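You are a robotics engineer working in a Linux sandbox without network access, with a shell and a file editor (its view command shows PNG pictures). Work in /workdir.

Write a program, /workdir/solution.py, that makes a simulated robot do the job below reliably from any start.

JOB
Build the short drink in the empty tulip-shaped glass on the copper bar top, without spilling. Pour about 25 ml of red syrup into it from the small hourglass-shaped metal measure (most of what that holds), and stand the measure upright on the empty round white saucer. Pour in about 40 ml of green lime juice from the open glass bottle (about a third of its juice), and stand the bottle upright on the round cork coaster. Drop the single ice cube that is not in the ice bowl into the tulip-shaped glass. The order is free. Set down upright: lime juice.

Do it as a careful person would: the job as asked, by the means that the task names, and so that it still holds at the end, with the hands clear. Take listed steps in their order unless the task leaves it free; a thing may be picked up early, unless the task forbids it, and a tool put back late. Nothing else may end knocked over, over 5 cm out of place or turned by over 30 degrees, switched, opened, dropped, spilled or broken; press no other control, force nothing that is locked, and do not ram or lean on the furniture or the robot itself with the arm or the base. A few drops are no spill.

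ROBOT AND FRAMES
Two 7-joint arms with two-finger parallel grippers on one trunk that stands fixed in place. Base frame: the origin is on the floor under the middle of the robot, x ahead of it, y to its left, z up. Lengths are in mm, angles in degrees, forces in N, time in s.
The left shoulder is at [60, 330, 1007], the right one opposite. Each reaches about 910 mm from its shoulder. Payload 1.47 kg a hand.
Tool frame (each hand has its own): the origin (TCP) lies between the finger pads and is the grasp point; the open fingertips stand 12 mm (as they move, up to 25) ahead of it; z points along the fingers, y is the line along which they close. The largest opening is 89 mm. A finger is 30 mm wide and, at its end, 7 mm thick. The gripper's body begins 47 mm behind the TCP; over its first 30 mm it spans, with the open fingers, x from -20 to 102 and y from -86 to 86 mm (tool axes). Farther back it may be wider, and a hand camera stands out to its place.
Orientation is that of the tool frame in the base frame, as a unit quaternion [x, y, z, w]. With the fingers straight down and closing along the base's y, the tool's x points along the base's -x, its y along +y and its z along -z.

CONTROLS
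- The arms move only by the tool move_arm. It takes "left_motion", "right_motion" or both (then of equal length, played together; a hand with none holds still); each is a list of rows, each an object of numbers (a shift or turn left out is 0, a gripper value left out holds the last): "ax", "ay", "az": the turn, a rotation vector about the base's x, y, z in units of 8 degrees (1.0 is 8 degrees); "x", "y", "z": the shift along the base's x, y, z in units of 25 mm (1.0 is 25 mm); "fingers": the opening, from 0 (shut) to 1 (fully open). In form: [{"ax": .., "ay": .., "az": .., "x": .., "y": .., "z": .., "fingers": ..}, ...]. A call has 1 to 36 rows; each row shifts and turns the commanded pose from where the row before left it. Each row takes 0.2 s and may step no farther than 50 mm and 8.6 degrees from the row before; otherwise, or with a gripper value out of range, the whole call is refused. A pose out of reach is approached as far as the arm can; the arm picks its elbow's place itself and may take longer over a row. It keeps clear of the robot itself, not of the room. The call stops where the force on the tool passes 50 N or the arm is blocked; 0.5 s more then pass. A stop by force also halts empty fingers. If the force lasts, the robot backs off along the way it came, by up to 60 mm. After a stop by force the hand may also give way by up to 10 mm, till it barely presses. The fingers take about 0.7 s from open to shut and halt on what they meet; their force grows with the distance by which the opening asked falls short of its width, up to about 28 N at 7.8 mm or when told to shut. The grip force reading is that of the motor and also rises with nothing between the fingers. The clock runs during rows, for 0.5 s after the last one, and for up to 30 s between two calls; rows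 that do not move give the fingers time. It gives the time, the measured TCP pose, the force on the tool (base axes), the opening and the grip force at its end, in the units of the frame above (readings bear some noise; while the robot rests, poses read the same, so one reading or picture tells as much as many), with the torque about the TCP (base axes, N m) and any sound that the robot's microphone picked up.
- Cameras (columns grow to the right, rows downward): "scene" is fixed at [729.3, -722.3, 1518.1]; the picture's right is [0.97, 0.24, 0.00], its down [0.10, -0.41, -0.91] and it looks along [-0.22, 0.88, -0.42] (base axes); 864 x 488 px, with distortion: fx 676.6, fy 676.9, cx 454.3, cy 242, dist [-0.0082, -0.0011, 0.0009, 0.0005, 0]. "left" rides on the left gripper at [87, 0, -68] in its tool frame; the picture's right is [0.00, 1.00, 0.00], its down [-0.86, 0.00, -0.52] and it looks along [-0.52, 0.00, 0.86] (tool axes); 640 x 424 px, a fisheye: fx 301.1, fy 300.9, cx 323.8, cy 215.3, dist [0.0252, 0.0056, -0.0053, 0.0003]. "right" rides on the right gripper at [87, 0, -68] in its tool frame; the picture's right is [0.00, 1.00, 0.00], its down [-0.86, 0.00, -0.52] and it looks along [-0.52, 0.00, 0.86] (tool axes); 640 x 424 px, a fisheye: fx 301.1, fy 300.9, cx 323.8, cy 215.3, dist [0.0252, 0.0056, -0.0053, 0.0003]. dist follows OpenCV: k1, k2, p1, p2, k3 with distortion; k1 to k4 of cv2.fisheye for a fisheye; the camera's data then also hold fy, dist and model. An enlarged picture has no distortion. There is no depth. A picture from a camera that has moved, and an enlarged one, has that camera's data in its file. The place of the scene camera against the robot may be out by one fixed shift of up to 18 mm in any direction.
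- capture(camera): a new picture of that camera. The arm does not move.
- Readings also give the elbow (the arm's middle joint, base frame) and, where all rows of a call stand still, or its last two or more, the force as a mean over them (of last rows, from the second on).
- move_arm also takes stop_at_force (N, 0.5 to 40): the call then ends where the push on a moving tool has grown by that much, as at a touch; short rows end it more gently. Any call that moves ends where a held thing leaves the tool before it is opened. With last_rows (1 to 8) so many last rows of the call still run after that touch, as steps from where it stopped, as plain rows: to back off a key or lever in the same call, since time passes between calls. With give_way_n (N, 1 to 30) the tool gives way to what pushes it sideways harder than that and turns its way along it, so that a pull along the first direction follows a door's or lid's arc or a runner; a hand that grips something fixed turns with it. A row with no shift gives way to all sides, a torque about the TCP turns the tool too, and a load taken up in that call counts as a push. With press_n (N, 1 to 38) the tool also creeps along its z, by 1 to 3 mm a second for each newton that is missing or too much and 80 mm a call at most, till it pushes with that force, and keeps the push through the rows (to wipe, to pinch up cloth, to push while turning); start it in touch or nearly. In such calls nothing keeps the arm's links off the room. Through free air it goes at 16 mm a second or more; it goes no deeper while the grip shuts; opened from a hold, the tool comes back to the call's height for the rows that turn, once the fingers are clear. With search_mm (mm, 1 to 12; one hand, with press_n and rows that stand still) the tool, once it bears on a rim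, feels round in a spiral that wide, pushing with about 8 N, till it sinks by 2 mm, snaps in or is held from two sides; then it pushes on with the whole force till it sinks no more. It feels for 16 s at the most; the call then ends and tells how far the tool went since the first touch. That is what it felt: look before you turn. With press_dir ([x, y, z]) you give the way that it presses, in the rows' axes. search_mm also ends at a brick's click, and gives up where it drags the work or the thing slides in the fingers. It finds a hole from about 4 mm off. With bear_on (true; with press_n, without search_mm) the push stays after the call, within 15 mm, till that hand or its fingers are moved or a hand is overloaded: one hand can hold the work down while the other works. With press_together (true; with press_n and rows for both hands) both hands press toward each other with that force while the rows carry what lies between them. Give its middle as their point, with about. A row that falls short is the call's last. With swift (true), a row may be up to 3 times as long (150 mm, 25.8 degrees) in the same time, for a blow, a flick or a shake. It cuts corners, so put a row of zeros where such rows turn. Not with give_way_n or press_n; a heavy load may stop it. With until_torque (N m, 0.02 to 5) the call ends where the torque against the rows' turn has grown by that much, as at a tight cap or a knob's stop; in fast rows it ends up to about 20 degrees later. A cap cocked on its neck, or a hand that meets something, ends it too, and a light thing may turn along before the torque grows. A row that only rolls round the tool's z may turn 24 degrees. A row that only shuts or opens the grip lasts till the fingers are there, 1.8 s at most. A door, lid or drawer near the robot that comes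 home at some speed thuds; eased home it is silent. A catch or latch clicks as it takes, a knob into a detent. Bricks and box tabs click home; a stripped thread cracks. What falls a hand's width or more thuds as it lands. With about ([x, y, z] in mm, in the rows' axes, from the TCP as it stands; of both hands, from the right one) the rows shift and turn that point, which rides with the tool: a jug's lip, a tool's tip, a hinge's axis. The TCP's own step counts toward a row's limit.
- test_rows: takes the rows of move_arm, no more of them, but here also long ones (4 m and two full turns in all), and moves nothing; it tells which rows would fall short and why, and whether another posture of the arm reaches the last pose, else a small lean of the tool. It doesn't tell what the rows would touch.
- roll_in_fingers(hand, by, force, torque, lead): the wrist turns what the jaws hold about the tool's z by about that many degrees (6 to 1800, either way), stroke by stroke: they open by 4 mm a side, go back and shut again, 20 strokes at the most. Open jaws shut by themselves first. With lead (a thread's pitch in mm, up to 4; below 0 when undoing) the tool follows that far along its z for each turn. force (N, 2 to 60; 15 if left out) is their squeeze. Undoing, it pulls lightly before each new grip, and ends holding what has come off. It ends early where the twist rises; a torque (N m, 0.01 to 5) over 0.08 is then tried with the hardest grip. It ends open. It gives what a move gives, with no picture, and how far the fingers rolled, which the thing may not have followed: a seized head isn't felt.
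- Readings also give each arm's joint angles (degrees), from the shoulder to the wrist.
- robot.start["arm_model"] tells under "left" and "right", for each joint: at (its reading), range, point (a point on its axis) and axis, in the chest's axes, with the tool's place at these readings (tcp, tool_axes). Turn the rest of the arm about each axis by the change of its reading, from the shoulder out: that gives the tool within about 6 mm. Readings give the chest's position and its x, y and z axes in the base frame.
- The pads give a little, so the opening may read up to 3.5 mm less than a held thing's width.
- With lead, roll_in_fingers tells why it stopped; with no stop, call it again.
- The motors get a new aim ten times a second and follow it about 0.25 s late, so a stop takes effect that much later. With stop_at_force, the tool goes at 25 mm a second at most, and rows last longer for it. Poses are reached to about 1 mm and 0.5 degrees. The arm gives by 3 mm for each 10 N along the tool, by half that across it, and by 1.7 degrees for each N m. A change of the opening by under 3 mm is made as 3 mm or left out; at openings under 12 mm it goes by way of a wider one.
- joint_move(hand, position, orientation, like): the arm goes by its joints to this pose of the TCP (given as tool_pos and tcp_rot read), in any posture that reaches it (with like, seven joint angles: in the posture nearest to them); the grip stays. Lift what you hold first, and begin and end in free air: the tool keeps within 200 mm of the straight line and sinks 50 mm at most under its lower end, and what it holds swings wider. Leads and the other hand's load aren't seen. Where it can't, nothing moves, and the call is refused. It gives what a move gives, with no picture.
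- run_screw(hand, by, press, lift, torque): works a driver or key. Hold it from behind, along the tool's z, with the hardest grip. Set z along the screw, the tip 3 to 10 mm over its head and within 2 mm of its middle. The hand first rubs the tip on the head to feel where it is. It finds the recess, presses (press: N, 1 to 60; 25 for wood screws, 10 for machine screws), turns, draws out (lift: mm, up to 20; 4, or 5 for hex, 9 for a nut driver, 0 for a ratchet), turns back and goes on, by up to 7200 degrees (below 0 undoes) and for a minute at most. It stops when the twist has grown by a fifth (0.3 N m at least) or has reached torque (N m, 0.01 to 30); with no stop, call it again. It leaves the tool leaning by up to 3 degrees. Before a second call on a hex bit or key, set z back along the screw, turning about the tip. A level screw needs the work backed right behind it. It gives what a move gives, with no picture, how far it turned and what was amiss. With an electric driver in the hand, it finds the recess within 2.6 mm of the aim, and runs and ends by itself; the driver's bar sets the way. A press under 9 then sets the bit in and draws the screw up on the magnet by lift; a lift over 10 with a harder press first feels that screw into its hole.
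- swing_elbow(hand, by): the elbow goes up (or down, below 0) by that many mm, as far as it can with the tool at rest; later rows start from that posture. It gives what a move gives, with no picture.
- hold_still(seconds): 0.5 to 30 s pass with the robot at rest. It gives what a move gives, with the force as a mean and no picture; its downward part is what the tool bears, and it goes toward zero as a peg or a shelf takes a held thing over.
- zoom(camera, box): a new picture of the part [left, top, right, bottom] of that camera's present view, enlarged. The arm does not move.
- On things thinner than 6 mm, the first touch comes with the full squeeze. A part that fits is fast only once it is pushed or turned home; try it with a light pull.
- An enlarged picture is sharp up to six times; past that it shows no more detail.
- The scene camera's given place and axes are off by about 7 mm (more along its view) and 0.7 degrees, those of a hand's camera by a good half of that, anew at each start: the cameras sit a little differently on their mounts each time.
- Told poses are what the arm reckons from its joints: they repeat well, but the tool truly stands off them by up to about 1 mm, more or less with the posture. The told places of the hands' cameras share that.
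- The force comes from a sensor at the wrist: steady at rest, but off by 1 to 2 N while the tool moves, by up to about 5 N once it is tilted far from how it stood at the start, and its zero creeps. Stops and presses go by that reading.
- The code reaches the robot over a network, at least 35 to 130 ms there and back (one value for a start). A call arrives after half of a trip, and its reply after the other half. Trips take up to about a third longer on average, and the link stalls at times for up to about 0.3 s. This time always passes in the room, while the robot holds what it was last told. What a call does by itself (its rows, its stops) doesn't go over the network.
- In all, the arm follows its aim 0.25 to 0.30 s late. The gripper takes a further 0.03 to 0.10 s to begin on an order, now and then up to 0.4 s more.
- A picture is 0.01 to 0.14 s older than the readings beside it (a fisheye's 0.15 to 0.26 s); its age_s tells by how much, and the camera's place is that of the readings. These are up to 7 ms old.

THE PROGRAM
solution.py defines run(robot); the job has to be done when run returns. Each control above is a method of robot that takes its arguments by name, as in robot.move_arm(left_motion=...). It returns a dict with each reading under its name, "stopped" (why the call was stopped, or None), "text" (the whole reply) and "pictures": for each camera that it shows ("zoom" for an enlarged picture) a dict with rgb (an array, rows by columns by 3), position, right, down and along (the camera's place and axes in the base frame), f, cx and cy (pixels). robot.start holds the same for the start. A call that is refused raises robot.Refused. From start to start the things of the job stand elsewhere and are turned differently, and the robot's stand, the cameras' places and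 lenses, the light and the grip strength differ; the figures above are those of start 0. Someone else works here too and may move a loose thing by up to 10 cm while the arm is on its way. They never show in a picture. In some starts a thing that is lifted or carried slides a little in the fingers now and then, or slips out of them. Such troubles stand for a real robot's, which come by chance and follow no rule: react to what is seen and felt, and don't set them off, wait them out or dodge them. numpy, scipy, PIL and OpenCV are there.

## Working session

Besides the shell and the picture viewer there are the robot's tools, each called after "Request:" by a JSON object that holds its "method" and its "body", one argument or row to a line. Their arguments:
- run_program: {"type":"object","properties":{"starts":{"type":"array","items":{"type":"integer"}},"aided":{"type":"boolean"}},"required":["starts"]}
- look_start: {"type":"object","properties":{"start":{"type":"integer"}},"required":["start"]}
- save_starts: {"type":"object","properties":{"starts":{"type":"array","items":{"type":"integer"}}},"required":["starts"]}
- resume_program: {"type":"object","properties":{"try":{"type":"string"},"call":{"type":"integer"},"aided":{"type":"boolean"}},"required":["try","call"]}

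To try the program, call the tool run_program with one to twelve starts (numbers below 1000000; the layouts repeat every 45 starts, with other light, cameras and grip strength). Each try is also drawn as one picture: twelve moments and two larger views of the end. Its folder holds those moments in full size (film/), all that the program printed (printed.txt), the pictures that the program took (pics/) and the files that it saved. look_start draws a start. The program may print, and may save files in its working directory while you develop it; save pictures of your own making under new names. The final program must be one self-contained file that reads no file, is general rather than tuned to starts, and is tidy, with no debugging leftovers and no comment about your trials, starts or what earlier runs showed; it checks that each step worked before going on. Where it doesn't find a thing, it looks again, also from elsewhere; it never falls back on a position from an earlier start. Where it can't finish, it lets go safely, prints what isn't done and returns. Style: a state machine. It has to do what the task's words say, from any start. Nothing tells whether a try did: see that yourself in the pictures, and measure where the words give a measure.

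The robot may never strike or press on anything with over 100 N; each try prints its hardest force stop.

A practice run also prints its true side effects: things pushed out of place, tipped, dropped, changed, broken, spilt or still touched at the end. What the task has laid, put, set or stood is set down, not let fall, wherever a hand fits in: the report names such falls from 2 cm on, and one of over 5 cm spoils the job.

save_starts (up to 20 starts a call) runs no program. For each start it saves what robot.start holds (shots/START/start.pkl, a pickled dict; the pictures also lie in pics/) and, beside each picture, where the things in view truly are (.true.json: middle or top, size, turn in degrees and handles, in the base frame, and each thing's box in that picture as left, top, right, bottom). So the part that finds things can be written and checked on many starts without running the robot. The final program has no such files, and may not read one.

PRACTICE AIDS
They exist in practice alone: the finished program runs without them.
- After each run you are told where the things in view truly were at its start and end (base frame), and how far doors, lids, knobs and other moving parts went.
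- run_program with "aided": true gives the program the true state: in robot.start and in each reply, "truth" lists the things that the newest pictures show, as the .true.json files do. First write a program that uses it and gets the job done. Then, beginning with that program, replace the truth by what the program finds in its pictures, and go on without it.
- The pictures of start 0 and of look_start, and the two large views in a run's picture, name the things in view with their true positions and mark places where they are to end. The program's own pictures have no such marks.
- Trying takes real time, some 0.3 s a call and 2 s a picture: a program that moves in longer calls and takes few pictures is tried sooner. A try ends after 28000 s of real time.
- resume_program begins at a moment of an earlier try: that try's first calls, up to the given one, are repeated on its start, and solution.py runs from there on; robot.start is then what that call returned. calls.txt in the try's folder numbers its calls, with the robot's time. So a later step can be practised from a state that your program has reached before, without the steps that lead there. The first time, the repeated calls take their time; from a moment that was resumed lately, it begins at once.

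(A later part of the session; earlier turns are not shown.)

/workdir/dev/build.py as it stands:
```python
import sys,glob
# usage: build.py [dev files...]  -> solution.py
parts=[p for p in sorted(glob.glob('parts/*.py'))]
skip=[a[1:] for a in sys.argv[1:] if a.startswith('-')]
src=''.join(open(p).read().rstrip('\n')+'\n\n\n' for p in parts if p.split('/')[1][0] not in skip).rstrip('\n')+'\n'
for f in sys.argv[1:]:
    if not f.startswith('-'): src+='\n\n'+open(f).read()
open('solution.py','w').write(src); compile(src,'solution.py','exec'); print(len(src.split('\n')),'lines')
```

```bash
cd /workdir && sed -n 1400,1700p solution.py
```

```text
        """The foot and the turn of a thing on the bar top or on one of these stands; None if it is not seen.

        Where the thing was last, its outline is enough to know it by.
        """
        look, best = LOOKS[name], (LOOKS[name].least, None)
        for base in (0.0, STAND_HEIGHT)[:1 + bool(stands)]:
            rings = self.rings(look.ring[0] + base, look.ring[1])
            for _ in range(5):
                clarity, index = peak(rings)
                cv2.circle(rings, (int(index[1]), int(index[0])), 15, 0.0, -1)
                foot = on_table(self.LOW + index * self.CELL, base)
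                top = foot + look.ring[0] * UP
                views = [view for view in self.views if view.shows(np.array([[foot, top]])).all()]
                if not views or any(np.linalg.norm(foot - stand) < 35.0 for stand in stands) != (base > 0):
                    continue
                views.sort(key=lambda view: np.linalg.norm(view.position - top))
                fitted, yaw, match = fit_standing(views[:6], name, foot, reach=4.0, yaw_reach=45.0)
                amiss = sum(np.sum((self.tint(foot + z * UP + r * heading(np.arange(0, 360, 20.0))) - tint) ** 2)
                            for z, r, tint in look.tints)
                stayed = last is not None and np.linalg.norm(foot - last) < 10.0
                score = (clarity + match) / 2 * (1.0 if stayed else np.exp(-amiss / 0.45 ** 2))
                if score > best[0]:
                    best = score, ((foot + fitted) / 2, yaw)
        return best[1]

    def cube_in(self, glass, level):
        """Whether an ice cube shows on the drink in most of the steeper views; the rim can look like one in a few."""
        top = glass + level * UP
        shares = [cube_share(drink_top(view, glass, level)) for view in self.views
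                  if view.shows(top[None, None]).all() and unit(view.position - top)[2] > 0.6]
        return bool(shares) and np.percentile(shares, 25) > CUBE_SHARE

    def clutter(self, things):
        """The height of all but these things, on the grid of the room; what no view shows counts as tall."""
        solid = self.agreement()
        front = np.argmax(np.median(solid[0, :130, 190:-190], 1)) + 6       # the near edge of the bar top
        solid = solid > 0.8 * self.FULL
        for height, plane in zip(self.HEIGHTS, solid):      # leaves have few clear edges, but their colour tells
            _, count, green = self.total(height * self.MARGIN)
            plane |= green > np.maximum(0.7 * count, 2.5)
        solid[self.HEIGHTS < 14.0] = solid[:, :front] = False
        level, row, column = np.nonzero(solid)
        points = on_table(self.LOW + np.c_[row, column] * self.CELL, self.HEIGHTS[level])
        solid[solid] = np.all([SHAPES[name].distance(foot, points) > 12.0 for name, foot in things.items()], 0)
        clusters = ndimage.label(ndimage.maximum_filter(solid, (3, 4, 4)))[0][solid]
        solid[solid] = np.bincount(clusters)[clusters] >= 60
        tops = np.zeros(self.SHAPE, np.float32)
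        for level, height in enumerate(self.HEIGHTS):
            rims = cv2.morphologyEx(solid[level:].any(0).astype(np.uint8), cv2.MORPH_CLOSE, np.ones((9, 9)))
            for rim in cv2.findContours(rims, cv2.RETR_EXTERNAL, cv2.CHAIN_APPROX_SIMPLE)[0]:
                one_thing = cv2.minEnclosingCircle(rim)[1] * self.CELL < 65.0
                cv2.fillPoly(tops, [cv2.convexHull(rim) if one_thing else rim], height * self.MARGIN)
        tops[front:][self.total(16.0)[1][front:] < 2] = TALLEST
        rows, columns = (np.round((axis - low) / self.CELL).astype(int) for axis, low in zip(Room.GRID, self.LOW))
        cells = np.ix_(rows.clip(0, self.SHAPE[0] - 1), columns.clip(0, self.SHAPE[1] - 1))
        return np.minimum(cv2.dilate(tops, np.ones((2, 2)))[cells], TALLEST)

    def agreement(self):
        """For each height, how well the views agree on edges; each edge counts only where it fits best."""
        strengths, rivals = np.empty((len(self.HEIGHTS), *self.SHAPE), np.int16), []
        for height, strength in zip(self.HEIGHTS, strengths):
            edges, count, _ = self.total(height)
            strength[:] = self.FULL * np.hypot(edges[..., 0], edges[..., 1]) / np.sqrt(count + 2.0)
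        for i, layer in enumerate(self.layers):
            rivals.append(np.zeros(layer.shape[:2], np.int16))
            for height, strength in zip(self.HEIGHTS, strengths):
                in_view = cv2.warpAffine(strength, self._mapping(i, height), layer.shape[1::-1])
                np.maximum(rivals[i], in_view, out=rivals[i])
        for height, strength in zip(self.HEIGHTS, strengths):
            total = np.zeros((*self.SHAPE, 4), np.float32)
            for i, (layer, rival) in enumerate(zip(self.layers, rivals)):
                laid = self._laid(layer, i, height)
                laid[strength <= np.float32(0.85) * self._laid(rival, i, height), :2] = 0
                total += laid
            strength[:] = np.hypot(total[..., 0], total[..., 1]) / np.sqrt(total[..., 2] / self.FULL + 2.0)
        return strengths


# ---------------------------------------------------------------- looking about

def hidden_share(eyes, targets, room, balls):
    """For each eye, the share of the targets that the things in the room or these balls hide from it."""
    rays, offsets = unit(eyes[:, None] - targets), balls[:, :3] - targets[:, None]
    ahead = np.maximum(np.einsum("eti,tbi->etb", rays, offsets), 0)
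    by_balls = (offsets ** 2).sum(-1) - ahead ** 2 < (balls[:, 3] + 6.0) ** 2
    by_things = room.distance(targets[:, None] + np.arange(15.0, 450.0, 12.0)[:, None] * rays[:, :, None]) < 7.0
    return (by_balls.any(-1) | by_things.any(-1)).mean(1)


class Scout:
    """Takes the hand cameras about, high over the bar top, and takes their pictures."""

    # Where the camera surveys the bar top from, and where it rests: x, y on the hand's own side, z, and its pitch.
    EYES = ((340, 530, 1420, 88), (345, 290, 1420, 88), (310, 70, 1370, 72), (450, 170, 1370, 78),
            (600, 60, 1370, 84), (740, 160, 1370, 90), (590, 280, 1370, 84), (730, 400, 1370, 90),
            (610, 520, 1370, 84), (460, 380, 1370, 80), (440, 620, 1370, 80))
    REST = (500, 660, 1480)

    def __init__(self, rig):
        self.rig, self.errors, self.rests = rig, {}, {}
        heights = np.outer(Room.GRID[0] > TABLE_FRONT, np.full(len(Room.GRID[1]), TALLEST))
        self.sky = Room(Room.field_of(heights), {})     # what is free whatever stands on the bar top

    def view(self, hand, picture):
        balls = np.concatenate([self.rig.balls(side) for side in HANDS])
        return View(picture, hand, balls).mount(self.errors.get(hand, np.zeros(6)))

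    def capture(self, hand):
        self.rig.wait(0.5)      # pictures are older than the readings, so the arm has to be at rest
        return self.view(hand, self.rig.call("capture", camera=hand)["pictures"][hand])

    def close_up(self, hand, point, reach):
        """An enlarged picture of what lies within reach of a point."""
        lens, (place, rot) = self.rig.robot.start["pictures"][hand], self.rig.pose(hand)
        local = CAMERA_AXES @ ((point - place) @ rot - CAMERA_AT)
        middle = lens["f"] * np.arccos(unit(local)[2]) * unit(local[:2]) + [lens["cx"], lens["cy"]]
        half = lens["f"] * reach / np.linalg.norm(local)
        box = np.clip(np.r_[middle - half, middle + half], 0, np.tile(lens["rgb"].shape[1::-1], 2))
        return self.view(hand, self.rig.call("zoom", camera=hand, box=box.tolist())["pictures"]["zoom"])

    def aim(self, hand, eye, yaw, pitch, scatter=1.0):
        """Takes the camera to about this place and direction; tells whether it got there."""
        rig, room = self.rig, replace(self.sky, other=self.rig.outline(OTHER[hand]))
        off = rig.rng.normal(0, 1, (300, 6)) * rig.rng.uniform(0, 1, (300, 1))
        eye = eye + rig.rng.normal(0, 30.0 * (scatter - 1), 3) * [1, 1, 0]
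        plans = camera_postures(rig.arms[hand], room, rig.joints(hand), eye + off[:, :3] * [25, 25, 15],
                                yaw + off[:, 3] * 20, pitch + off[:, 4] * 6, off[:, 5] * 8, 0.3 * (off ** 2).sum(1))
        return self.take_first(hand, plans, room)

    def take_first(self, hand, plans, room):
        """Takes the arm to the first of these postures that has a way to it; tells whether one had."""
        for i in range(min(len(plans), 3)):
            try:
                self.rig.travel(hand, plans["q"][i], room)
                return True
            except NoWay:
                continue
        return False

    def survey(self, scatter):
        """Pictures of the whole bar top, from places that scatter so much; both hands end at rest."""
        sides = {"left": np.array([1.0, 1.0, 1.0]), "right": np.array([1.0, -1.0, 1.0])}
        inmost_last = sorted(HANDS, key=lambda hand: -(self.rig.pose(hand)[0] * sides[hand])[1])
        views = [self.capture(hand) for hand in HANDS]
        for hands, eyes in ((inmost_last, self.EYES[:1]), (HANDS, self.EYES[1:])):
            for hand in hands:
                for *eye, pitch in eyes:
                    eye = sides[hand] * eye
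                    if self.aim(hand, eye, 0.6 * bearing(eye - self.rig.arms[hand].shoulder), pitch, scatter):
                        views.append(self.capture(hand))
                if len(eyes) > 1:
                    self.aim(hand, sides[hand] * self.REST, 35.0 * sides[hand][1], 65.0)
                    views.append(self.capture(hand))
                    self.rests[hand] = self.rig.joints(hand)
        self.errors = self.errors or mount_errors(views)
        return [view.mount(self.errors[view.camera]) for view in views]

    def rest(self, hand, room):
        if hand in self.rests:
            self.rig.travel(hand, self.rests[hand], room)

    def watch(self, hand, targets, room, balls, outlines):
        """Takes the camera to where neither the room nor these balls hide the targets.

        The arm stays clear of these outlines of the other one, the first of which is how that stands now.
        The view is kept flat, as from higher up the rim of the glass would cover the level of the drink.
        """
        rig, count = self.rig, 1200
        yaw, pitch, away = (rig.rng.uniform(*span, count) for span in ((-150, 150), (24, 44), (400, 850)))
        eyes = targets.mean(0) - away[:, None] * heading(yaw, pitch)
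        cost = away / 150.0 + np.maximum(pitch - 35.0, 0) / 3.0 + 25.0 * hidden_share(eyes, targets, room, balls)
        off = rig.rng.uniform(-1, 1, (3, count))
        well_clear = replace(self.sky, other=outlines + [0, 0, 0, 25.0])
        plans = camera_postures(rig.arms[hand], well_clear, rig.joints(hand), eyes,
                                yaw + 22.0 * off[0], pitch + 8.0 + 12.0 * off[1], 10.0 * off[2], cost)
        if not self.take_first(hand, plans, replace(self.sky, other=outlines[0])):
            raise Trouble(f"the {hand} hand finds no place to watch from")
        rig.wait(1.0)


# ---------------------------------------------------------------- one hold of a thing

class Hold:
    """Carries out one move: takes the thing up, carries it, tips it and lets it go, with the other hand watching."""

    def __init__(self, rig, scout, room, move):
        self.rig, self.scout, self.room = rig, scout, room
        self.name, self.pours, self.spot, self.hand, self.plan = move.name, move.pours, move.spot, move.hand, move.plan
        self.hint, self.watcher, self.origin = move.plan, OTHER[move.hand], room.things[move.name]
        self.pace = BRIMFUL if move.name == "measure" else STEADY
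        self.width = None       # between the fingers, while the thing is off its support
        self.retreat = None     # the opening and the place that get the hand clear, while it is round a standing thing
        self.trail = []         # the places of its foot, and the headings of the hand, that it has been carried through

    def planner(self, effort=0.3):
        room = replace(self.room, other=self.rig.outline(self.watcher))
        return Planner(self.rig.arms[self.hand], room, effort, self.hint)

    def present(self):
        """The plan, to be continued from where the arm is now."""
        place, rot = self.rig.pose(self.hand)
        return Batch(self.plan, q=self.rig.joints(self.hand)[None], cost=np.zeros(1),
                     at=place + self.plan["foot"] @ rot.T, yaw=bearing(rot[None, :, 1]) + 90.0)

    def replan(self, pours, spot):
        """Plans the rest of the move anew; tells whether there is a way."""
        for effort in (0.3, 1.5):
            planner, plans = self.planner(effort), self.present()
            plans = planner.set_downs(planner.pours(plans, self.name) if pours else plans, self.name, spot)
            if len(plans):
                self.plan = self.hint = plans.best()
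                return True
        return False

    def reach(self):
        """Takes the open hand near the thing and makes sure that it is there."""
        plan, opening = self.plan, self.plan["opening"][0]
        self.rig.fingers(self.hand, opening, opening)
        self.rig.travel(self.hand, plan["ready_q"][0], self.planner().room)
        foot, yaw = confirm(self.scout.capture(self.hand), self.name, self.origin, self.room.cube_yaw, 6.0)
        self.origin = self.room.things[self.name] = (self.origin + foot) / 2
        plan["grasp_yaw"] = plan["grasp_yaw"] + yaw - self.room.cube_yaw
        self.plan = self.planner().approaches(plan, self.name, self.rig.joints(self.hand))
        if not len(self.plan):
            raise NoWay(f"no free way in to the {self.name}")

    def grasp(self):
        place, rot = upright_pose(self.plan, self.origin, self.plan["grasp_yaw"])
        ready, opening, width = place + self.plan["way_in"], self.plan["opening"][0], self.plan["width"][0]
        self.retreat = opening, ready
        self.rig.glide(self.hand, ready, rot, CAREFUL)
        self.rig.glide(self.hand, place, rot, CAREFUL)
        self.rig.fingers(self.hand, *np.arange(min(width + 9.0, opening), width - 9.0, -3.2), 0.0, 0.0)
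        if abs(self.rig.opening(self.hand) - width) > 5.0:
            raise Trouble(f"the fingers did not close on the {self.name}")
        self.width, self.retreat = self.rig.opening(self.hand), None
        self.trail.append((self.origin + HOVER * UP, self.plan["grasp_yaw"]))
        self.glide(place + HOVER * UP, rot, self.pace)

    def glide(self, places, rots, pace):
        self.rig.glide(self.hand, places, rots, pace)
        if abs(self.rig.opening(self.hand) - self.width) > 5.0:
            raise Trouble(f"the {self.name} slipped in the fingers")

    def carry(self, step):
        """Carries the thing along a planned way, coming to rest at each corner."""
        places, rots = (np.concatenate(part) for part in zip(*carry_keys(self.plan, step)))
        for leg in (slice(1, 2), slice(2, 4), slice(4, 5)):
            self.glide(places[leg], rots[leg], self.pace)
            self.trail += zip(self.plan[step + "_feet"][0, leg], self.plan[step + "_yaws"].T[leg])

    def watch(self, name, heights, path=None, halt=0.0):
        """Has the other hand look at a thing at these heights; gives the thing's foot as that hand's camera has it.

        It keeps out of this arm's coming path, and sees past the arm both now and at a halt so far along that path.
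        """
        arm, foot, postures = self.rig.arms[self.hand], self.room.things[name], self.rig.joints(self.hand)[None]
        if path:
            postures = np.r_[postures, arm.follow(postures, path[0][None], path[1][None])[0][0]]
        centres, radii, tcp, tool = arm.body(postures, self.rig.opening(self.hand))
        load = tcp[:, None] + held_points(self.plan, self.name)[0] @ np.swapaxes(tool, 1, 2)
        halts = [0, round(halt * (len(postures) - 1))]
        balls = np.r_[as_balls(centres[halts], radii), as_balls(load[halts], 8.0)]
        outlines = np.concatenate([arm.outline(postures), as_balls(load.mean(1), 100.0)[:, None]], 1)[::4]
        targets = foot + np.concatenate([SHAPES[name].ring(height) for height in heights])
        self.scout.watch(self.watcher, targets, self.room.without(name, self.name), balls, outlines)
        return confirm(self.close_up(name), name, foot, slack=10.0)[0]

    def close_up(self, name):
        shape = SHAPES[name]
        return self.scout.close_up(self.watcher, self.room.things[name] + shape.height / 2 * UP, 40.0 + shape.radius)

    def rest_watcher(self):
        load = np.r_[self.rig.pose(self.hand)[0] + 30.0 * UP, 110.0]
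        self.scout.rest(self.watcher, replace(self.scout.sky, other=np.r_[self.rig.outline(self.hand), [load]]))

    def check_sag(self):
        """Has the watching camera make sure that the vessel has not sunk in the fingers."""
        place, rot = self.rig.pose(self.hand)
        foot = place + rot @ self.plan["foot"][0]
        view = self.scout.close_up(self.watcher, foot + SHAPES[self.name].height / 2 * UP, 130.0)
        sunk = fit_sunk(view, self.name, foot)
        if sunk > 8.0:
            self.plan["foot"] = self.plan["foot"] - sunk * UP @ rot
            raise Trouble(f"the {self.name} has sunk in the fingers")

    def tipped(self, tilts):
        places, rots = pour_poses(self.plan, self.name, self.room.things["glass"], tilts)
        return places[0], rots[0]

    def tip(self, start, end, pace):
        self.glide(*self.tipped(np.linspace(start, end, 13)[1:]), pace)

    def set_down(self):
        """Lowers the thing till it bears, and lets go."""
        place, rot = upright_pose(self.plan, self.plan["stand_at"], self.plan["stand_yaw"])
        self.rig.lower(self.hand, place[0], rot[0])
        self.let_go()

    def let_go(self):
        self.room.things[self.name] = self.plan["stand_at"][0]
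```

```bash
cd /workdir && sed -n 1700,1974p solution.py
```

```text
        self.room.things[self.name] = self.plan["stand_at"][0]
        self.width, self.retreat = None, (self.plan["release"][0], self.rig.pose(self.hand)[0] + self.plan["way_out"])
        self.back_off()

    def back_off(self):
        (opening, place), width = self.retreat, self.rig.opening(self.hand)
        self.rig.fingers(self.hand, *np.minimum([width + 3.0, width + 7.0, opening, opening], opening))
        self.retreat = None
        self.rig.glide(self.hand, place, self.rig.pose(self.hand)[1][None], CAREFUL)

    def put_back(self):
        """Takes the thing back the way that it came, higher if it has sunk in the fingers, and stands it down."""
        shape, width = SHAPES[self.name], self.rig.opening(self.hand)
        held_at = -self.plan["foot"][0] @ tool_axes(0.0, self.plan["pitch"][0])[2]
        heights = np.arange(held_at, shape.height)
        now_at = heights[np.argmin(np.abs(2 * shape.radius_at(heights) - width))]
        sunk = now_at - held_at if abs(width - self.width) > 3.0 else 0.0
        self.width = width
        self.rig.shift(self.hand, sunk * UP, self.pace)
        while self.trail:
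            foot, yaw = self.trail[-1]
            self.glide(*upright_pose(self.plan, foot + sunk * UP, yaw), self.pace)
            self.trail.pop()
        self.plan.update(stand_at=self.origin[None], stand_yaw=self.plan["grasp_yaw"], release=self.plan["opening"],
                         way_out=self.plan["way_in"])
        self.set_down()

    def abandon(self):
        """Ends the move after a setback, with the hand empty and clear."""
        if self.width is not None:
            self.rig.wait(1.0)
            if self.rig.opening(self.hand) > 12.0:
                self.rest_watcher()
                self.put_back()
            else:
                place = self.rig.pose(self.hand)[0]
                self.room.things[self.name] = on_table(self.present()["at"][0, :2])
                self.width, self.retreat = None, (self.plan["opening"][0], place + self.plan["way_in"])
        if self.retreat is not None:
            self.back_off()


# ---------------------------------------------------------------- the job

class State(Enum):
    SURVEY = auto()
    PLAN = auto()
    TAKE = auto()
    BRING = auto()
    POUR = auto()
    DELIVER = auto()
    STAND = auto()
    DROP = auto()
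    RECOVER = auto()
    GIVE_UP = auto()
    DONE = auto()


class Job:
    """The state machine: each state is the method of that name, which gives the next state or raises Trouble."""

    MOST_SETBACKS = 7
    LEAST_FLOW = 7.5    # ml that a further degree of tilt gives at the least, once the juice runs

    def __init__(self, robot):
        self.rig = Rig(robot)
        self.scout = Scout(self.rig)
        self.room, self.moves, self.hold = None, [], None
        self.to_pour = {name: pour.amount for name, pour in POURS.items()}
        self.to_stand = set(TASKS)
        self.level = 0.0        # of the drink, as it was last seen
        self.bases = {}         # the level at which each pour began

    def run(self):
        state, setbacks = State.SURVEY, 0
        while state is not State.DONE:
            try:
                state = getattr(self, state.name.lower())()
            except Trouble as trouble:
                print(f"Setback in state {state.name}: {trouble}.")
                setbacks += 4 if state in (State.SURVEY, State.PLAN) else 1
                state = State.RECOVER if setbacks < self.MOST_SETBACKS else State.GIVE_UP

    def survey(self):
        """Finds the things and the clutter, from other places again while something is missing."""
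        last, found = self.room.things if self.room else {}, {}
        for scatter in (1.0, 2.0, 2.0):
            sweep = Sweep(self.scout.survey(scatter))
            for name in (name for name in LOOKS if not found.get(name)):
                let_go_in_glass = name == "cube" and name in last and np.hypot(*(last[name] - last["glass"])[:2]) < 40.0
                if let_go_in_glass and found["glass"] and sweep.cube_in(found["glass"][0], self.level):
                    self.to_stand.discard(name)
                if name != "cube" or name in self.to_stand:
                    stands = [found[stand][0] for stand in ("coaster", "saucer") if name in POURS and found[stand]]
                    found[name] = sweep.find(name, stands, last.get(name))
                else:
                    found.pop(name, None)
            if all(found.values()):
                break
        else:
            raise Trouble("not found: " + ", ".join(name for name in found if not found[name]))
        things = {name: foot for name, (foot, _) in found.items()}
        self.room = Room(Room.field_of(sweep.clutter(things)), things, found.get("cube", (None, 0.0))[1])
        for name in POURS:
            stands = name not in self.to_pour and np.hypot(*(things[name] - things[TASKS[name].stand])[:2]) < 15.0
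            self.to_stand = self.to_stand - {name} if stands else self.to_stand | {name}
        return State.PLAN if self.to_stand else State.DONE

    def plan(self):
        """Seeks the moves that do the rest of the job, harder and with less margin while it finds none."""
        resting = {hand: self.rig.outline(hand) for hand in HANDS}
        for effort in (1.0, 2.0, 2.5):
            self.moves = plan_moves(self.rig.arms, self.room, resting, self.to_pour, self.to_stand, effort)
            if self.moves:
                return State.TAKE
            self.room = self.room.eased(4.0)
        raise NoWay("no way was found to do the job")

    def take(self):
        self.hold = Hold(self.rig, self.scout, self.room.eased(3.0), self.moves.pop(0))
        self.hold.reach()
        self.hold.grasp()
        return State.BRING if self.hold.pours else State.DELIVER

    def bring(self):
        """Brings the vessel to the glass, in a posture from which it can be tipped."""
        hold = self.hold
        for _ in range(3):
            if not hold.replan(True, hold.spot):
                break
            hold.carry("pour")
            if len(hold.planner().tips(hold.present(), hold.name)):
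                return State.POUR
        raise NoWay(f"no way to pour from the {hold.name}")

    def pour(self):
        """Pours while the other hand's camera gauges the drink."""
        hold, pour = self.hold, POURS[self.hold.name]
        path = hold.tipped(np.linspace(0, pour.most_tilt, 13)[1:])
        glass = hold.watch("glass", (38.0, 60.0), path, pour.pause_tilt / pour.most_tilt)
        if TASKS[hold.name].sag:
            hold.check_sag()
        (self.pour_syrup if hold.name == "measure" else self.pour_juice)(glass)
        short = self.to_pour.pop(hold.name)
        if short > pour.slack:
            print(f"Not done: tipped to its limit, the {hold.name} gave about {short:.0f} ml too little.")
        hold.pace = STEADY
        hold.rest_watcher()
        return State.DELIVER

    def start_gauge(self, glass):
        """Finds the level of the drink; one that differs from the last counts once it is seen a second time."""
        gauge, last = Gauge(self.hold.close_up("glass"), glass), self.level
        if self.bases:
            gauge.find_level(last)
        self.level = gauge.level or last
        if abs(gauge.level - last) > 4.0:
            raise Trouble("the level of the drink is not seen where it was")
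        self.bases.setdefault(self.hold.name, gauge.level)
        self.book()
        return gauge

    def read_gauge(self, gauge):
        gauge.follow(self.hold.close_up("glass"))
        self.level = gauge.level
        self.book()

    def book(self):
        """Takes what the drink has gained off what is still to be poured."""
        name, glass = self.hold.name, SHAPES["glass"]
        gained = glass.volume_at(self.level) - glass.volume_at(self.bases[name])
        self.to_pour[name] = min(self.to_pour[name], POURS[name].amount - gained)

    def pour_syrup(self, glass):
        """Tips the measure at a stroke, as syrup would creep down its side."""
        hold, shape, pour, gauge = self.hold, SHAPES["measure"], POURS["measure"], self.start_gauge(glass)
        keeps, tilt = shape.holds(0.0) - (pour.amount - self.to_pour["measure"]), 0.0
        while self.to_pour["measure"] > pour.slack and tilt < pour.most_tilt:
            keeps -= self.to_pour["measure"]
            tilt = min(shape.tilt_for(keeps) + 0.5, pour.most_tilt)
            try:
                self.rig.play(hold.hand, *hold.tipped(tilt * np.array([0.13, 0.42, 0.74, 1.0])), swift=True)
                self.rig.wait(1.5)
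            finally:
                hold.tip(tilt, 0.0, BRISK)
            self.rig.wait(1.0)
            self.read_gauge(gauge)
            if self.level == 0:
                raise Trouble("the syrup does not show in the glass")

    def pour_juice(self, glass):
        """Tips the bottle in short pours, each a little farther, and gauges the drink at rest between them."""
        hold, pour, tilt = self.hold, POURS["bottle"], 83.0
        try:
            hold.tip(0.0, pour.pause_tilt, STEADY)
            gauge, at_first = self.start_gauge(glass), self.to_pour["bottle"]
            while (due := self.to_pour["bottle"]) > pour.slack and tilt < pour.most_tilt:
                step = min(np.clip(due / 15.0, 0.5, 1.4), pour.most_tilt - tilt)
                tilt += step
                try:
                    hold.tip(pour.pause_tilt, tilt, GENTLE)
                    self.rig.wait(2.5)
                finally:
                    hold.tip(tilt, pour.pause_tilt, CAREFUL)
                if at_first - due > 5.0:
                    self.to_pour["bottle"] -= self.LEAST_FLOW * step
                self.read_gauge(gauge)
        finally:
            hold.tip(pour.pause_tilt, 0.0, BRISK)

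    def deliver(self):
        """Carries the thing to over its stand, or a spot."""
        if not self.hold.replan(False, self.hold.spot):
            raise NoWay(f"no way on with the {self.hold.name}")
        self.hold.carry("stand")
        return State.DROP if self.hold.name == "cube" and self.hold.spot is None else State.STAND

    def stand(self):
        hold, stand = self.hold, TASKS[self.hold.name].stand
        if hold.spot is None:
            hold.watch(stand, (SHAPES[stand].height,))
            hold.rest_watcher()
        hold.set_down()
        view = self.scout.capture(hold.hand)
        _, yaw = confirm(view, hold.name, self.room.things[hold.name], hold.plan["stand_yaw"][0], 14.0)
        if hold.name == "cube":
            self.room = replace(self.room, cube_yaw=yaw)
        return self.finish()

    def drop(self):
        hold = self.hold
        place, rot = upright_pose(hold.plan, hold.plan["stand_at"], hold.plan["stand_yaw"])
        places, rots = pose_path([(place, rot), (place + hold.plan["way_out"], rot)], [4])
        glass = hold.watch("glass", (38.0,), (places[0], rots[0]), 1.0)
        before = drink_top(hold.close_up("glass"), glass, self.level)
        hold.glide(place, rot, CAREFUL)
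        hold.let_go()
        self.rig.wait(1.0)
        change = np.abs(drink_top(hold.close_up("glass"), glass, self.level) - before).max(1)
        if np.mean(change > 0.2) < CUBE_SHARE:
            raise Trouble("the cube does not show in the glass")
        del self.room.things["cube"]
        hold.rest_watcher()
        return self.finish()

    def finish(self):
        """Ends a move that has worked."""
        if self.hold.spot is None:
            self.to_stand.remove(self.hold.name)
        self.hold = None
        self.rest()
        return State.TAKE if self.moves else State.DONE

    def rest(self):
        for hand in HANDS:
            self.scout.rest(hand, replace(self.room or self.scout.sky, other=self.rig.outline(OTHER[hand])))

    def recover(self):
        if self.hold:
            self.hold.abandon()
            self.hold = None
        self.rest()
        return State.SURVEY

    def give_up(self):
        with suppress(Trouble):
            self.recover()
        left = [f"pouring from the {name}" for name in self.to_pour]
        left += [f"getting the {name} to the {TASKS[name].stand}" for name in TASKS if name in self.to_stand]
        print("Not done: " + (", ".join(left) or "checking the result") + ".")
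        return State.DONE


def run(robot):
    Job(robot).run()
```

```bash
cd /workdir && mv parts dev/parts_v5_cautious && cp -r /tmp/parts_v4 parts && python3 dev/build.py && md5sum solution.py dev/solution_clean_v4.py
```

```text
1975 lines
dd5155cfea4eea9aa316ce259b7a0e6e  solution.py
dd5155cfea4eea9aa316ce259b7a0e6e  dev/solution_clean_v4.py
```

Request:
{"method": "run_program", "body": {
  "starts": [202,203,204,205,206,207,208,209,211,212],
  "aided": false
}}

```text
start 202: the program ran to its end; ended at 488 s after 276 calls; force stops 0; side effects: none; picture: runs/086_start202/film.png
truly, at the start (base frame, mm): spirit measure middle [690.0, 424.0, 984.0], turned -123.0 degrees; tulip glass middle [578.0, 117.0, 995.0], turned -152.0 degrees; saucer middle [867.0, 416.0, 950.0], turned -115.0 degrees; lime juice bottle middle [440.0, 348.0, 1025.0], turned 57.0 degrees; coaster middle [803.0, 86.0, 943.0], turned 170.0 degrees; ice cube middle [395.0, 155.0, 952.0], turned -118.0 degrees; nozzle cap middle [525.0, -188.0, 1113.0], turned 90.0 degrees; mint sprig middle [438.0, 490.0, 1106.0], turned 64.0 degrees; juice cup middle [472.0, -82.0, 975.0], turned 90.0 degrees; hibiscus syrup bottle middle [525.0, -188.0, 1021.0], turned 90.0 degrees; cocktail strainer middle [418.0, -171.0, 947.0], turned 90.0 degrees; tin lid middle [666.0, -56.0, 1085.0], turned 118.0 degrees; long mocktail middle [438.0, 490.0, 1018.0], turned 90.0 degrees; bottle cap middle [406.0, 616.0, 1106.0], turned 100.0 degrees; nozzle cap middle [489.0, 586.0, 1113.0], turned 90.0 degrees; shaker tin middle [515.0, -320.0, 1027.0], turned 90.0 degrees
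truly, at the end (base frame, mm): spirit measure middle [861.0, 409.0, 990.0], turned -136.0 degrees; tulip glass middle [577.0, 117.0, 995.0], turned -152.0 degrees; saucer middle [867.0, 416.0, 950.0], turned -116.0 degrees; lime juice bottle middle [805.0, 86.0, 1030.0], turned -18.0 degrees; coaster middle [803.0, 86.0, 943.0], turned 170.0 degrees; nozzle cap middle [489.0, 586.0, 1113.0], turned 90.0 degrees; bottle cap middle [406.0, 616.0, 1106.0], turned 100.0 degrees; tin lid middle [627.0, 585.0, 1085.0], turned 59.0 degrees; mint sprig middle [438.0, 490.0, 1106.0], turned 64.0 degrees; steel straw middle [440.0, -688.0, 1043.0], turned -38.0 degrees; steel straw middle [435.0, -680.0, 1043.0], turned 108.0 degrees; steel straw middle [414.0, -710.0, 1044.0], turned -144.0 degrees; tea carafe middle [460.0, -560.0, 1065.0], turned 90.0 degrees; tea syrup bottle middle [489.0, 586.0, 1021.0], turned 90.0 degrees; glass bottle middle [406.0, 616.0, 1025.0], turned 100.0 degrees; straw pot middle [425.0, -695.0, 1002.0], turned 90.0 degrees

start 203: the program ran to its end; ended at 430 s after 241 calls; force stops 0; side effects: none; picture: runs/086_start203/film.png
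truly, at the start (base frame, mm): spirit measure middle [558.0, -188.0, 984.0], turned 163.0 degrees; tulip glass middle [426.0, -358.0, 995.0], turned 20.0 degrees; saucer middle [842.0, -203.0, 950.0], turned -62.0 degrees; lime juice bottle middle [404.0, -187.0, 1025.0], turned -84.0 degrees; coaster middle [667.0, -405.0, 943.0], turned -75.0 degrees; ice cube middle [465.0, -270.0, 952.0], turned -46.0 degrees; mint sprig middle [438.0, -10.0, 1106.0], turned 64.0 degrees; bottle cap middle [406.0, 116.0, 1106.0], turned 100.0 degrees; nozzle cap middle [489.0, 86.0, 1113.0], turned 90.0 degrees; long mocktail middle [438.0, -10.0, 1018.0], turned 90.0 degrees; glass bottle middle [406.0, 116.0, 1025.0], turned 100.0 degrees; tea syrup bottle middle [489.0, 86.0, 1021.0], turned 90.0 degrees; juice cup middle [472.0, -582.0, 975.0], turned 90.0 degrees; nozzle cap middle [525.0, -688.0, 1113.0], turned 90.0 degrees; tin lid middle [627.0, 85.0, 1085.0], turned 59.0 degrees; tin lid middle [666.0, -556.0, 1085.0], turned 118.0 degrees
truly, at the end (base frame, mm): spirit measure middle [843.0, -202.0, 990.0], turned 89.0 degrees; tulip glass middle [426.0, -358.0, 995.0], turned 20.0 degrees; saucer middle [842.0, -203.0, 950.0], turned -62.0 degrees; lime juice bottle middle [667.0, -407.0, 1030.0], turned -134.0 degrees; coaster middle [667.0, -405.0, 943.0], turned -75.0 degrees; nozzle cap middle [525.0, -688.0, 1113.0], turned 90.0 degrees; tin lid middle [666.0, -556.0, 1085.0], turned 118.0 degrees; hibiscus syrup bottle middle [525.0, -688.0, 1021.0], turned 90.0 degrees; shaker tin middle [515.0, -820.0, 1027.0], turned 90.0 degrees; juice cup middle [472.0, -582.0, 975.0], turned 90.0 degrees; tea tin middle [666.0, -556.0, 1015.0], turned 118.0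 degrees; cardamom jar middle [665.0, -775.0, 1000.0], turned 90.0 degrees; cocktail strainer middle [418.0, -671.0, 947.0], turned 90.0 degrees

start 204: the program ran to its end; ended at 422 s after 238 calls; force stops 0; side effects: none; picture: runs/086_start204/film.png
truly, at the start (base frame, mm): spirit measure middle [502.0, 153.0, 984.0], turned 79.0 degrees; tulip glass middle [543.0, 43.0, 995.0], turned -10.0 degrees; saucer middle [879.0, 215.0, 950.0], turned 80.0 degrees; lime juice bottle middle [409.0, 181.0, 1025.0], turned -65.0 degrees; coaster middle [687.0, 148.0, 943.0], turned -137.0 degrees; ice cube middle [455.0, -73.0, 952.0], turned -112.0 degrees; mint sprig middle [438.0, 390.0, 1106.0], turned 64.0 degrees; nozzle cap middle [525.0, -288.0, 1113.0], turned 90.0 degrees; juice cup middle [472.0, -182.0, 975.0], turned 90.0 degrees; hibiscus syrup bottle middle [525.0, -288.0, 1021.0], turned 90.0 degrees; cocktail strainer middle [418.0, -271.0, 947.0], turned 90.0 degrees; tin lid middle [666.0, -156.0, 1085.0], turned 118.0 degrees; long mocktail middle [438.0, 390.0, 1018.0], turned 90.0 degrees; bottle cap middle [406.0, 516.0, 1106.0], turned 100.0 degrees; nozzle cap middle [489.0, 486.0, 1113.0], turned 90.0 degrees; tea tin middle [666.0, -156.0, 1015.0], turned 118.0 degrees
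truly, at the end (base frame, mm): spirit measure middle [877.0, 215.0, 990.0], turned -175.0 degrees; tulip glass middle [543.0, 43.0, 995.0], turned -10.0 degrees; saucer middle [879.0, 215.0, 950.0], turned 80.0 degrees; lime juice bottle middle [689.0, 146.0, 1030.0], turned -102.0 degrees; coaster middle [687.0, 148.0, 943.0], turned -137.0 degrees; ice cube middle [544.0, 38.0, 975.0], turned -116.0 degrees; bottle cap middle [406.0, 516.0, 1106.0], turned 100.0 degrees; nozzle cap middle [489.0, 486.0, 1113.0], turned 90.0 degrees; tea carafe middle [460.0, -660.0, 1065.0], turned 90.0 degrees; tin lid middle [627.0, 485.0, 1085.0], turned 59.0 degrees; steel straw middle [435.0, -780.0, 1043.0], turned 108.0 degrees; steel straw middle [440.0, -788.0, 1043.0], turned -38.0 degrees; mint sprig middle [438.0, 390.0, 1106.0], turned 64.0 degrees; shaker top middle [450.0, -535.0, 1004.0], turned 90.0 degrees; highball glass middle [630.0, -635.0, 1018.0], turned 90.0 degrees; tea syrup bottle middle [489.0, 486.0, 1021.0], turned 90.0 degrees

start 205: the program ran to its end; ended at 571 s after 336 calls; force stops 0; side effects: none; picture: runs/086_start205/film.png
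truly, at the start (base frame, mm): spirit measure middle [504.0, 185.0, 984.0], turned -99.0 degrees; tulip glass middle [386.0, 108.0, 995.0], turned -75.0 degrees; saucer middle [810.0, 344.0, 950.0], turned 13.0 degrees; lime juice bottle middle [592.0, 348.0, 1025.0], turned -41.0 degrees; coaster middle [798.0, 102.0, 943.0], turned -123.0 degrees; ice cube middle [491.0, 83.0, 952.0], turned -21.0 degrees; mint sprig middle [438.0, 390.0, 1106.0], turned 64.0 degrees; nozzle cap middle [525.0, -288.0, 1113.0], turned 90.0 degrees; bottle cap middle [406.0, 516.0, 1106.0], turned 100.0 degrees; long mocktail middle [438.0, 390.0, 1018.0], turned 90.0 degrees; juice cup middle [472.0, -182.0, 975.0], turned 90.0 degrees; nozzle cap middle [489.0, 486.0, 1113.0], turned 90.0 degrees; tin lid middle [666.0, -156.0, 1085.0], turned 118.0 degrees; hibiscus syrup bottle middle [525.0, -288.0, 1021.0], turned 90.0 degrees; glass bottle middle [406.0, 516.0, 1025.0], turned 100.0 degrees; tea syrup bottle middle [489.0, 486.0, 1021.0], turned 90.0 degrees
truly, at the end (base frame, mm): spirit measure middle [812.0, 344.0, 990.0], turned -148.0 degrees; tulip glass middle [386.0, 108.0, 995.0], turned -75.0 degrees; saucer middle [810.0, 344.0, 950.0], turned 13.0 degrees; lime juice bottle middle [803.0, 102.0, 1030.0], turned -112.0 degrees; coaster middle [798.0, 102.0, 943.0], turned -123.0 degrees; ice cube middle [388.0, 101.0, 972.0], turned -62.0 degrees; bottle cap middle [406.0, 516.0, 1106.0], turned 100.0 degrees; nozzle cap middle [489.0, 486.0, 1113.0], turned 90.0 degrees; tea carafe middle [460.0, -660.0, 1065.0], turned 90.0 degrees; tin lid middle [627.0, 485.0, 1085.0], turned 59.0 degrees; steel straw middle [415.0, -810.0, 1044.0], turned -144.0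 degrees; mint sprig middle [438.0, 390.0, 1106.0], turned 64.0 degrees; shaker top middle [450.0, -535.0, 1004.0], turned 90.0 degrees; highball glass middle [630.0, -635.0, 1018.0], turned 90.0 degrees; tea syrup bottle middle [489.0, 486.0, 1021.0], turned 90.0 degrees; glass bottle middle [406.0, 516.0, 1025.0], turned 100.0 degrees
Setback in state TAKE: the bottle is not seen where it was.

start 206: the program ran to its end; ended at 460 s after 249 calls; force stops 0; side effects: none; picture: runs/086_start206/film.png
truly, at the start (base frame, mm): spirit measure middle [542.0, 168.0, 984.0], turned 25.0 degrees; tulip glass middle [628.0, -2.0, 995.0], turned -116.0 degrees; saucer middle [822.0, 166.0, 950.0], turned 158.0 degrees; lime juice bottle middle [412.0, -22.0, 1025.0], turned -45.0 degrees; coaster middle [801.0, -41.0, 943.0], turned -118.0 degrees; ice cube middle [474.0, 88.0, 952.0], turned -69.0 degrees; mint sprig middle [438.0, 340.0, 1106.0], turned 64.0 degrees; long mocktail middle [438.0, 340.0, 1018.0], turned 90.0 degrees; bottle cap middle [406.0, 466.0, 1106.0], turned 100.0 degrees; nozzle cap middle [489.0, 436.0, 1113.0], turned 90.0 degrees; juice cup middle [472.0, -232.0, 975.0], turned 90.0 degrees; nozzle cap middle [525.0, -338.0, 1113.0], turned 90.0 degrees; tea syrup bottle middle [489.0, 436.0, 1021.0], turned 90.0 degrees; glass bottle middle [406.0, 466.0, 1025.0], turned 100.0 degrees; tin lid middle [627.0, 435.0, 1085.0], turned 59.0 degrees; tin lid middle [666.0, -206.0, 1085.0], turned 118.0 degrees
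truly, at the end (base frame, mm): spirit measure middle [821.0, 167.0, 990.0], turned 25.0 degrees; tulip glass middle [628.0, -2.0, 995.0], turned -116.0 degrees; saucer middle [822.0, 166.0, 950.0], turned 158.0 degrees; lime juice bottle middle [795.0, -35.0, 1030.0], turned -18.0 degrees; coaster middle [801.0, -41.0, 943.0], turned -118.0 degrees; ice cube middle [631.0, 4.0, 973.0], turned -87.0 degrees; bottle cap middle [406.0, 466.0, 1106.0], turned 100.0 degrees; tea carafe middle [460.0, -710.0, 1065.0], turned 90.0 degrees; nozzle cap middle [489.0, 436.0, 1113.0], turned 90.0 degrees; shaker top middle [450.0, -585.0, 1004.0], turned 90.0 degrees; tin lid middle [627.0, 435.0, 1085.0], turned 59.0 degrees; steel straw middle [415.0, -860.0, 1044.0], turned -144.0 degrees; highball glass middle [630.0, -685.0, 1018.0], turned 90.0 degrees; shaker tin middle [515.0, -470.0, 1027.0], turned 90.0 degrees; lime middle [495.0, 591.0, 968.0], turned 93.0 degrees; nozzle cap middle [525.0, -338.0, 1113.0], turned 90.0 degrees

start 207: the program ran to its end; ended at 422 s after 235 calls; force stops 0; side effects: none; picture: runs/086_start207/film.png
truly, at the start (base frame, mm): spirit measure middle [726.0, 275.0, 984.0], turned 0.0 degrees; tulip glass middle [544.0, 136.0, 995.0], turned 141.0 degrees; saucer middle [860.0, 83.0, 950.0], turned 111.0 degrees; lime juice bottle middle [433.0, -20.0, 1025.0], turned 100.0 degrees; coaster middle [641.0, 4.0, 943.0], turned 137.0 degrees; ice cube middle [452.0, 108.0, 952.0], turned -105.0 degrees; bottle cap middle [406.0, 516.0, 1106.0], turned 100.0 degrees; nozzle cap middle [489.0, 486.0, 1113.0], turned 90.0 degrees; glass bottle middle [406.0, 516.0, 1025.0], turned 100.0 degrees;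 mint sprig middle [438.0, 390.0, 1106.0], turned 64.0 degrees; nozzle cap middle [525.0, -288.0, 1113.0], turned 90.0 degrees; juice cup middle [472.0, -182.0, 975.0], turned 90.0 degrees; tea syrup bottle middle [489.0, 486.0, 1021.0], turned 90.0 degrees; long mocktail middle [438.0, 390.0, 1018.0], turned 90.0 degrees; hibiscus syrup bottle middle [525.0, -288.0, 1021.0], turned 90.0 degrees; cocktail strainer middle [418.0, -271.0, 947.0], turned 90.0 degrees
truly, at the end (base frame, mm): spirit measure middle [862.0, 83.0, 990.0], turned -54.0 degrees; tulip glass middle [544.0, 136.0, 995.0], turned 141.0 degrees; saucer middle [860.0, 83.0, 950.0], turned 111.0 degrees; lime juice bottle middle [644.0, 6.0, 1030.0], turned 118.0 degrees; coaster middle [641.0, 4.0, 943.0], turned 137.0 degrees; ice cube middle [548.0, 134.0, 973.0], turned -85.0 degrees; bottle cap middle [406.0, 516.0, 1106.0], turned 100.0 degrees; nozzle cap middle [489.0, 486.0, 1113.0], turned 90.0 degrees; tea carafe middle [460.0, -660.0, 1065.0], turned 90.0 degrees; tin lid middle [627.0, 485.0, 1085.0], turned 59.0 degrees; steel straw middle [435.0, -780.0, 1043.0], turned 108.0 degrees; steel straw middle [440.0, -788.0, 1043.0], turned -38.0 degrees; steel straw middle [415.0, -810.0, 1044.0], turned -144.0 degrees; mint sprig middle [438.0, 390.0, 1106.0], turned 64.0 degrees; shaker top middle [450.0, -535.0, 1004.0], turned 90.0 degrees; highball glass middle [630.0, -635.0, 1018.0], turned 90.0 degrees

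start 208: the program ran to its end; ended at 862 s after 537 calls; force stops 0; side effects: none; picture: runs/086_start208/film.png
truly, at the start (base frame, mm): spirit measure middle [703.0, 310.0, 984.0], turned -152.0 degrees; tulip glass middle [431.0, -18.0, 995.0], turned 27.0 degrees; saucer middle [875.0, 149.0, 950.0], turned -180.0 degrees; lime juice bottle middle [566.0, 317.0, 1025.0], turned 74.0 degrees; coaster middle [583.0, 45.0, 943.0], turned 177.0 degrees; ice cube middle [501.0, -108.0, 952.0], turned -147.0 degrees; mint sprig middle [438.0, 390.0, 1106.0], turned 64.0 degrees; long mocktail middle [438.0, 390.0, 1018.0], turned 90.0 degrees; bottle cap middle [406.0, 516.0, 1106.0], turned 100.0 degrees; nozzle cap middle [525.0, -288.0, 1113.0], turned 90.0 degrees; nozzle cap middle [489.0, 486.0, 1113.0], turned 90.0 degrees; juice cup middle [472.0, -182.0, 975.0], turned 90.0 degrees; glass bottle middle [406.0, 516.0, 1025.0], turned 100.0 degrees; tea syrup bottle middle [489.0, 486.0, 1021.0], turned 90.0 degrees; hibiscus syrup bottle middle [525.0, -288.0, 1021.0], turned 90.0 degrees; cocktail strainer middle [418.0, -271.0, 947.0], turned 90.0 degrees
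truly, at the end (base frame, mm): spirit measure middle [874.0, 151.0, 990.0], turned 158.0 degrees; tulip glass middle [431.0, -18.0, 995.0], turned 27.0 degrees; saucer middle [875.0, 149.0, 950.0], turned -180.0 degrees; lime juice bottle middle [584.0, 46.0, 1030.0], turned -8.0 degrees; coaster middle [583.0, 45.0, 943.0], turned 177.0 degrees; ice cube middle [428.0, -19.0, 972.0], turned -146.0 degrees; bottle cap middle [406.0, 516.0, 1106.0], turned 100.0 degrees; nozzle cap middle [489.0, 486.0, 1113.0], turned 90.0 degrees; tea carafe middle [460.0, -660.0, 1065.0], turned 90.0 degrees; tin lid middle [627.0, 485.0, 1085.0], turned 59.0 degrees; steel straw middle [435.0, -780.0, 1043.0], turned 108.0 degrees; steel straw middle [440.0, -788.0, 1043.0], turned -38.0 degrees; steel straw middle [414.0, -810.0, 1044.0], turned -144.0 degrees; mint sprig middle [438.0, 390.0, 1106.0], turned 64.0 degrees; shaker top middle [450.0, -535.0, 1004.0], turned 90.0 degrees; highball glass middle [630.0, -635.0, 1018.0], turned 90.0 degrees
Setback in state TAKE: no free way in to the cube.
Setback in state TAKE: no free way in to the cube.
Setback in state TAKE: no free way in to the cube.

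start 209: the program ran to its end; ended at 432 s after 242 calls; force stops 0; side effects: none; picture: runs/086_start209/film.png
truly, at the start (base frame, mm): spirit measure middle [382.0, 141.0, 984.0], turned -33.0 degrees; tulip glass middle [457.0, -48.0, 995.0], turned 167.0 degrees; saucer middle [715.0, 280.0, 950.0], turned -123.0 degrees; lime juice bottle middle [518.0, 259.0, 1025.0], turned 41.0 degrees; coaster middle [686.0, 10.0, 943.0], turned -66.0 degrees; ice cube middle [503.0, 103.0, 952.0], turned -158.0 degrees; mint sprig middle [438.0, 390.0, 1106.0], turned 64.0 degrees; nozzle cap middle [525.0, -288.0, 1113.0], turned 90.0 degrees; long mocktail middle [438.0, 390.0, 1018.0], turned 90.0 degrees; juice cup middle [472.0, -182.0, 975.0], turned 90.0 degrees; nozzle cap middle [489.0, 486.0, 1113.0], turned 90.0 degrees; bottle cap middle [406.0, 516.0, 1106.0], turned 100.0 degrees; hibiscus syrup bottle middle [525.0, -288.0, 1021.0], turned 90.0 degrees; cocktail strainer middle [418.0, -271.0, 947.0], turned 90.0 degrees; tin lid middle [666.0, -156.0, 1085.0], turned 118.0 degrees; tea syrup bottle middle [489.0, 486.0, 1021.0], turned 90.0 degrees
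truly, at the end (base frame, mm): spirit measure middle [715.0, 280.0, 990.0], turned -42.0 degrees; tulip glass middle [457.0, -48.0, 995.0], turned 167.0 degrees; saucer middle [715.0, 280.0, 950.0], turned -123.0 degrees; lime juice bottle middle [687.0, 11.0, 1030.0], turned -18.0 degrees; coaster middle [686.0, 10.0, 943.0], turned -66.0 degrees; bottle cap middle [406.0, 516.0, 1106.0], turned 100.0 degrees; nozzle cap middle [489.0, 486.0, 1113.0], turned 90.0 degrees; tea carafe middle [460.0, -660.0, 1065.0], turned 90.0 degrees; tin lid middle [627.0, 485.0, 1085.0], turned 59.0 degrees; steel straw middle [435.0, -780.0, 1043.0], turned 108.0 degrees; steel straw middle [440.0, -788.0, 1043.0], turned -38.0 degrees; steel straw middle [415.0, -810.0, 1044.0], turned -144.0 degrees; mint sprig middle [438.0, 390.0, 1106.0], turned 64.0 degrees; shaker top middle [450.0, -535.0, 1004.0], turned 90.0 degrees; highball glass middle [630.0, -635.0, 1018.0], turned 90.0 degrees; tea syrup bottle middle [489.0, 486.0, 1021.0], turned 90.0 degrees

start 211: the program ran to its end; ended at 825 s after 535 calls; force stops 0; side effects: none; picture: runs/086_start211/film.png
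truly, at the start (base frame, mm): spirit measure middle [629.0, -224.0, 984.0], turned 23.0 degrees; tulip glass middle [554.0, -391.0, 995.0], turned 120.0 degrees; saucer middle [806.0, -113.0, 950.0], turned 144.0 degrees; lime juice bottle middle [565.0, -73.0, 1025.0], turned 159.0 degrees; coaster middle [860.0, -366.0, 943.0], turned 127.0 degrees; ice cube middle [582.0, -150.0, 952.0], turned -73.0 degrees; mint sprig middle [438.0, -10.0, 1106.0], turned 64.0 degrees; bottle cap middle [406.0, 116.0, 1106.0], turned 100.0 degrees; nozzle cap middle [489.0, 86.0, 1113.0], turned 90.0 degrees; long mocktail middle [438.0, -10.0, 1018.0], turned 90.0 degrees; glass bottle middle [406.0, 116.0, 1025.0], turned 100.0 degrees; tea syrup bottle middle [489.0, 86.0, 1021.0], turned 90.0 degrees; tin lid middle [627.0, 85.0, 1085.0], turned 59.0 degrees; tea tin middle [627.0, 85.0, 1015.0], turned 59.0 degrees; lime middle [495.0, 241.0, 968.0], turned 93.0 degrees
truly, at the end (base frame, mm): spirit measure middle [807.0, -112.0, 990.0], turned 48.0 degrees; tulip glass middle [554.0, -391.0, 995.0], turned 120.0 degrees; saucer middle [806.0, -113.0, 950.0], turned 144.0 degrees; lime juice bottle middle [862.0, -367.0, 1030.0], turned 75.0 degrees; coaster middle [860.0, -366.0, 943.0], turned 126.0 degrees; nozzle cap middle [525.0, -688.0, 1113.0], turned 90.0 degrees; tin lid middle [666.0, -556.0, 1085.0], turned 118.0 degrees; hibiscus syrup bottle middle [525.0, -688.0, 1021.0], turned 90.0 degrees; shaker tin middle [515.0, -820.0, 1027.0], turned 90.0 degrees; juice cup middle [472.0, -582.0, 975.0], turned 90.0 degrees; tea tin middle [666.0, -556.0, 1015.0], turned 118.0 degrees; cocktail strainer middle [418.0, -671.0, 947.0], turned 90.0 degrees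; cardamom jar middle [665.0, -775.0, 1000.0], turned 90.0 degrees
Setback in state TAKE: no free way in to the measure.
Setback in state TAKE: no free way in to the measure.
Setback in state TAKE: no free way in to the measure.

start 212: the program ran to its end; ended at 228 s after 184 calls; force stops 0; side effects: none; picture: runs/086_start212/film.png
truly, at the start (base frame, mm): spirit measure middle [661.0, 313.0, 984.0], turned -64.0 degrees; tulip glass middle [774.0, -52.0, 995.0], turned -37.0 degrees; saucer middle [947.0, 213.0, 950.0], turned 145.0 degrees; lime juice bottle middle [614.0, 119.0, 1025.0], turned 139.0 degrees; coaster middle [736.0, 84.0, 943.0], turned -77.0 degrees; ice cube middle [536.0, 224.0, 952.0], turned -15.0 degrees; mint sprig middle [588.0, 340.0, 1106.0], turned 64.0 degrees; bottle cap middle [556.0, 466.0, 1106.0], turned 100.0 degrees; long mocktail middle [588.0, 340.0, 1018.0], turned 90.0 degrees; nozzle cap middle [639.0, 436.0, 1113.0], turned 90.0 degrees; glass bottle middle [556.0, 466.0, 1025.0], turned 100.0 degrees
truly, at the end (base frame, mm): spirit measure middle [661.0, 313.0, 984.0], turned -64.0 degrees; tulip glass middle [774.0, -52.0, 995.0], turned -37.0 degrees; saucer middle [947.0, 213.0, 950.0], turned 145.0 degrees; lime juice bottle middle [614.0, 119.0, 1025.0], turned 139.0 degrees; coaster middle [736.0, 84.0, 943.0], turned -77.0 degrees; ice cube middle [536.0, 224.0, 952.0], turned -15.0 degrees; bottle cap middle [556.0, 466.0, 1106.0], turned 100.0 degrees; tea carafe middle [610.0, -710.0, 1065.0], turned 90.0 degrees; nozzle cap middle [639.0, 436.0, 1113.0], turned 90.0 degrees; steel straw middle [585.0, -830.0, 1043.0], turned 108.0 degrees; steel straw middle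 [590.0, -837.0, 1043.0], turned -38.0 degrees; shaker top middle [600.0, -585.0, 1004.0], turned 90.0 degrees; steel straw middle [565.0, -860.0, 1044.0], turned -144.0 degrees; glass bottle middle [556.0, 466.0, 1025.0], turned 100.0 degrees; straw pot middle [575.0, -845.0, 1002.0], turned 90.0 degrees; mint sprig middle [588.0, 340.0, 1106.0], turned 64.0 degrees
Setback in state PLAN: no way was found to do the job.
Setback in state PLAN: no way was found to do the job.
Not done: pouring from the measure, pouring from the bottle, getting the cube to the glass, getting the measure to the saucer, getting the bottle to the coaster.
```

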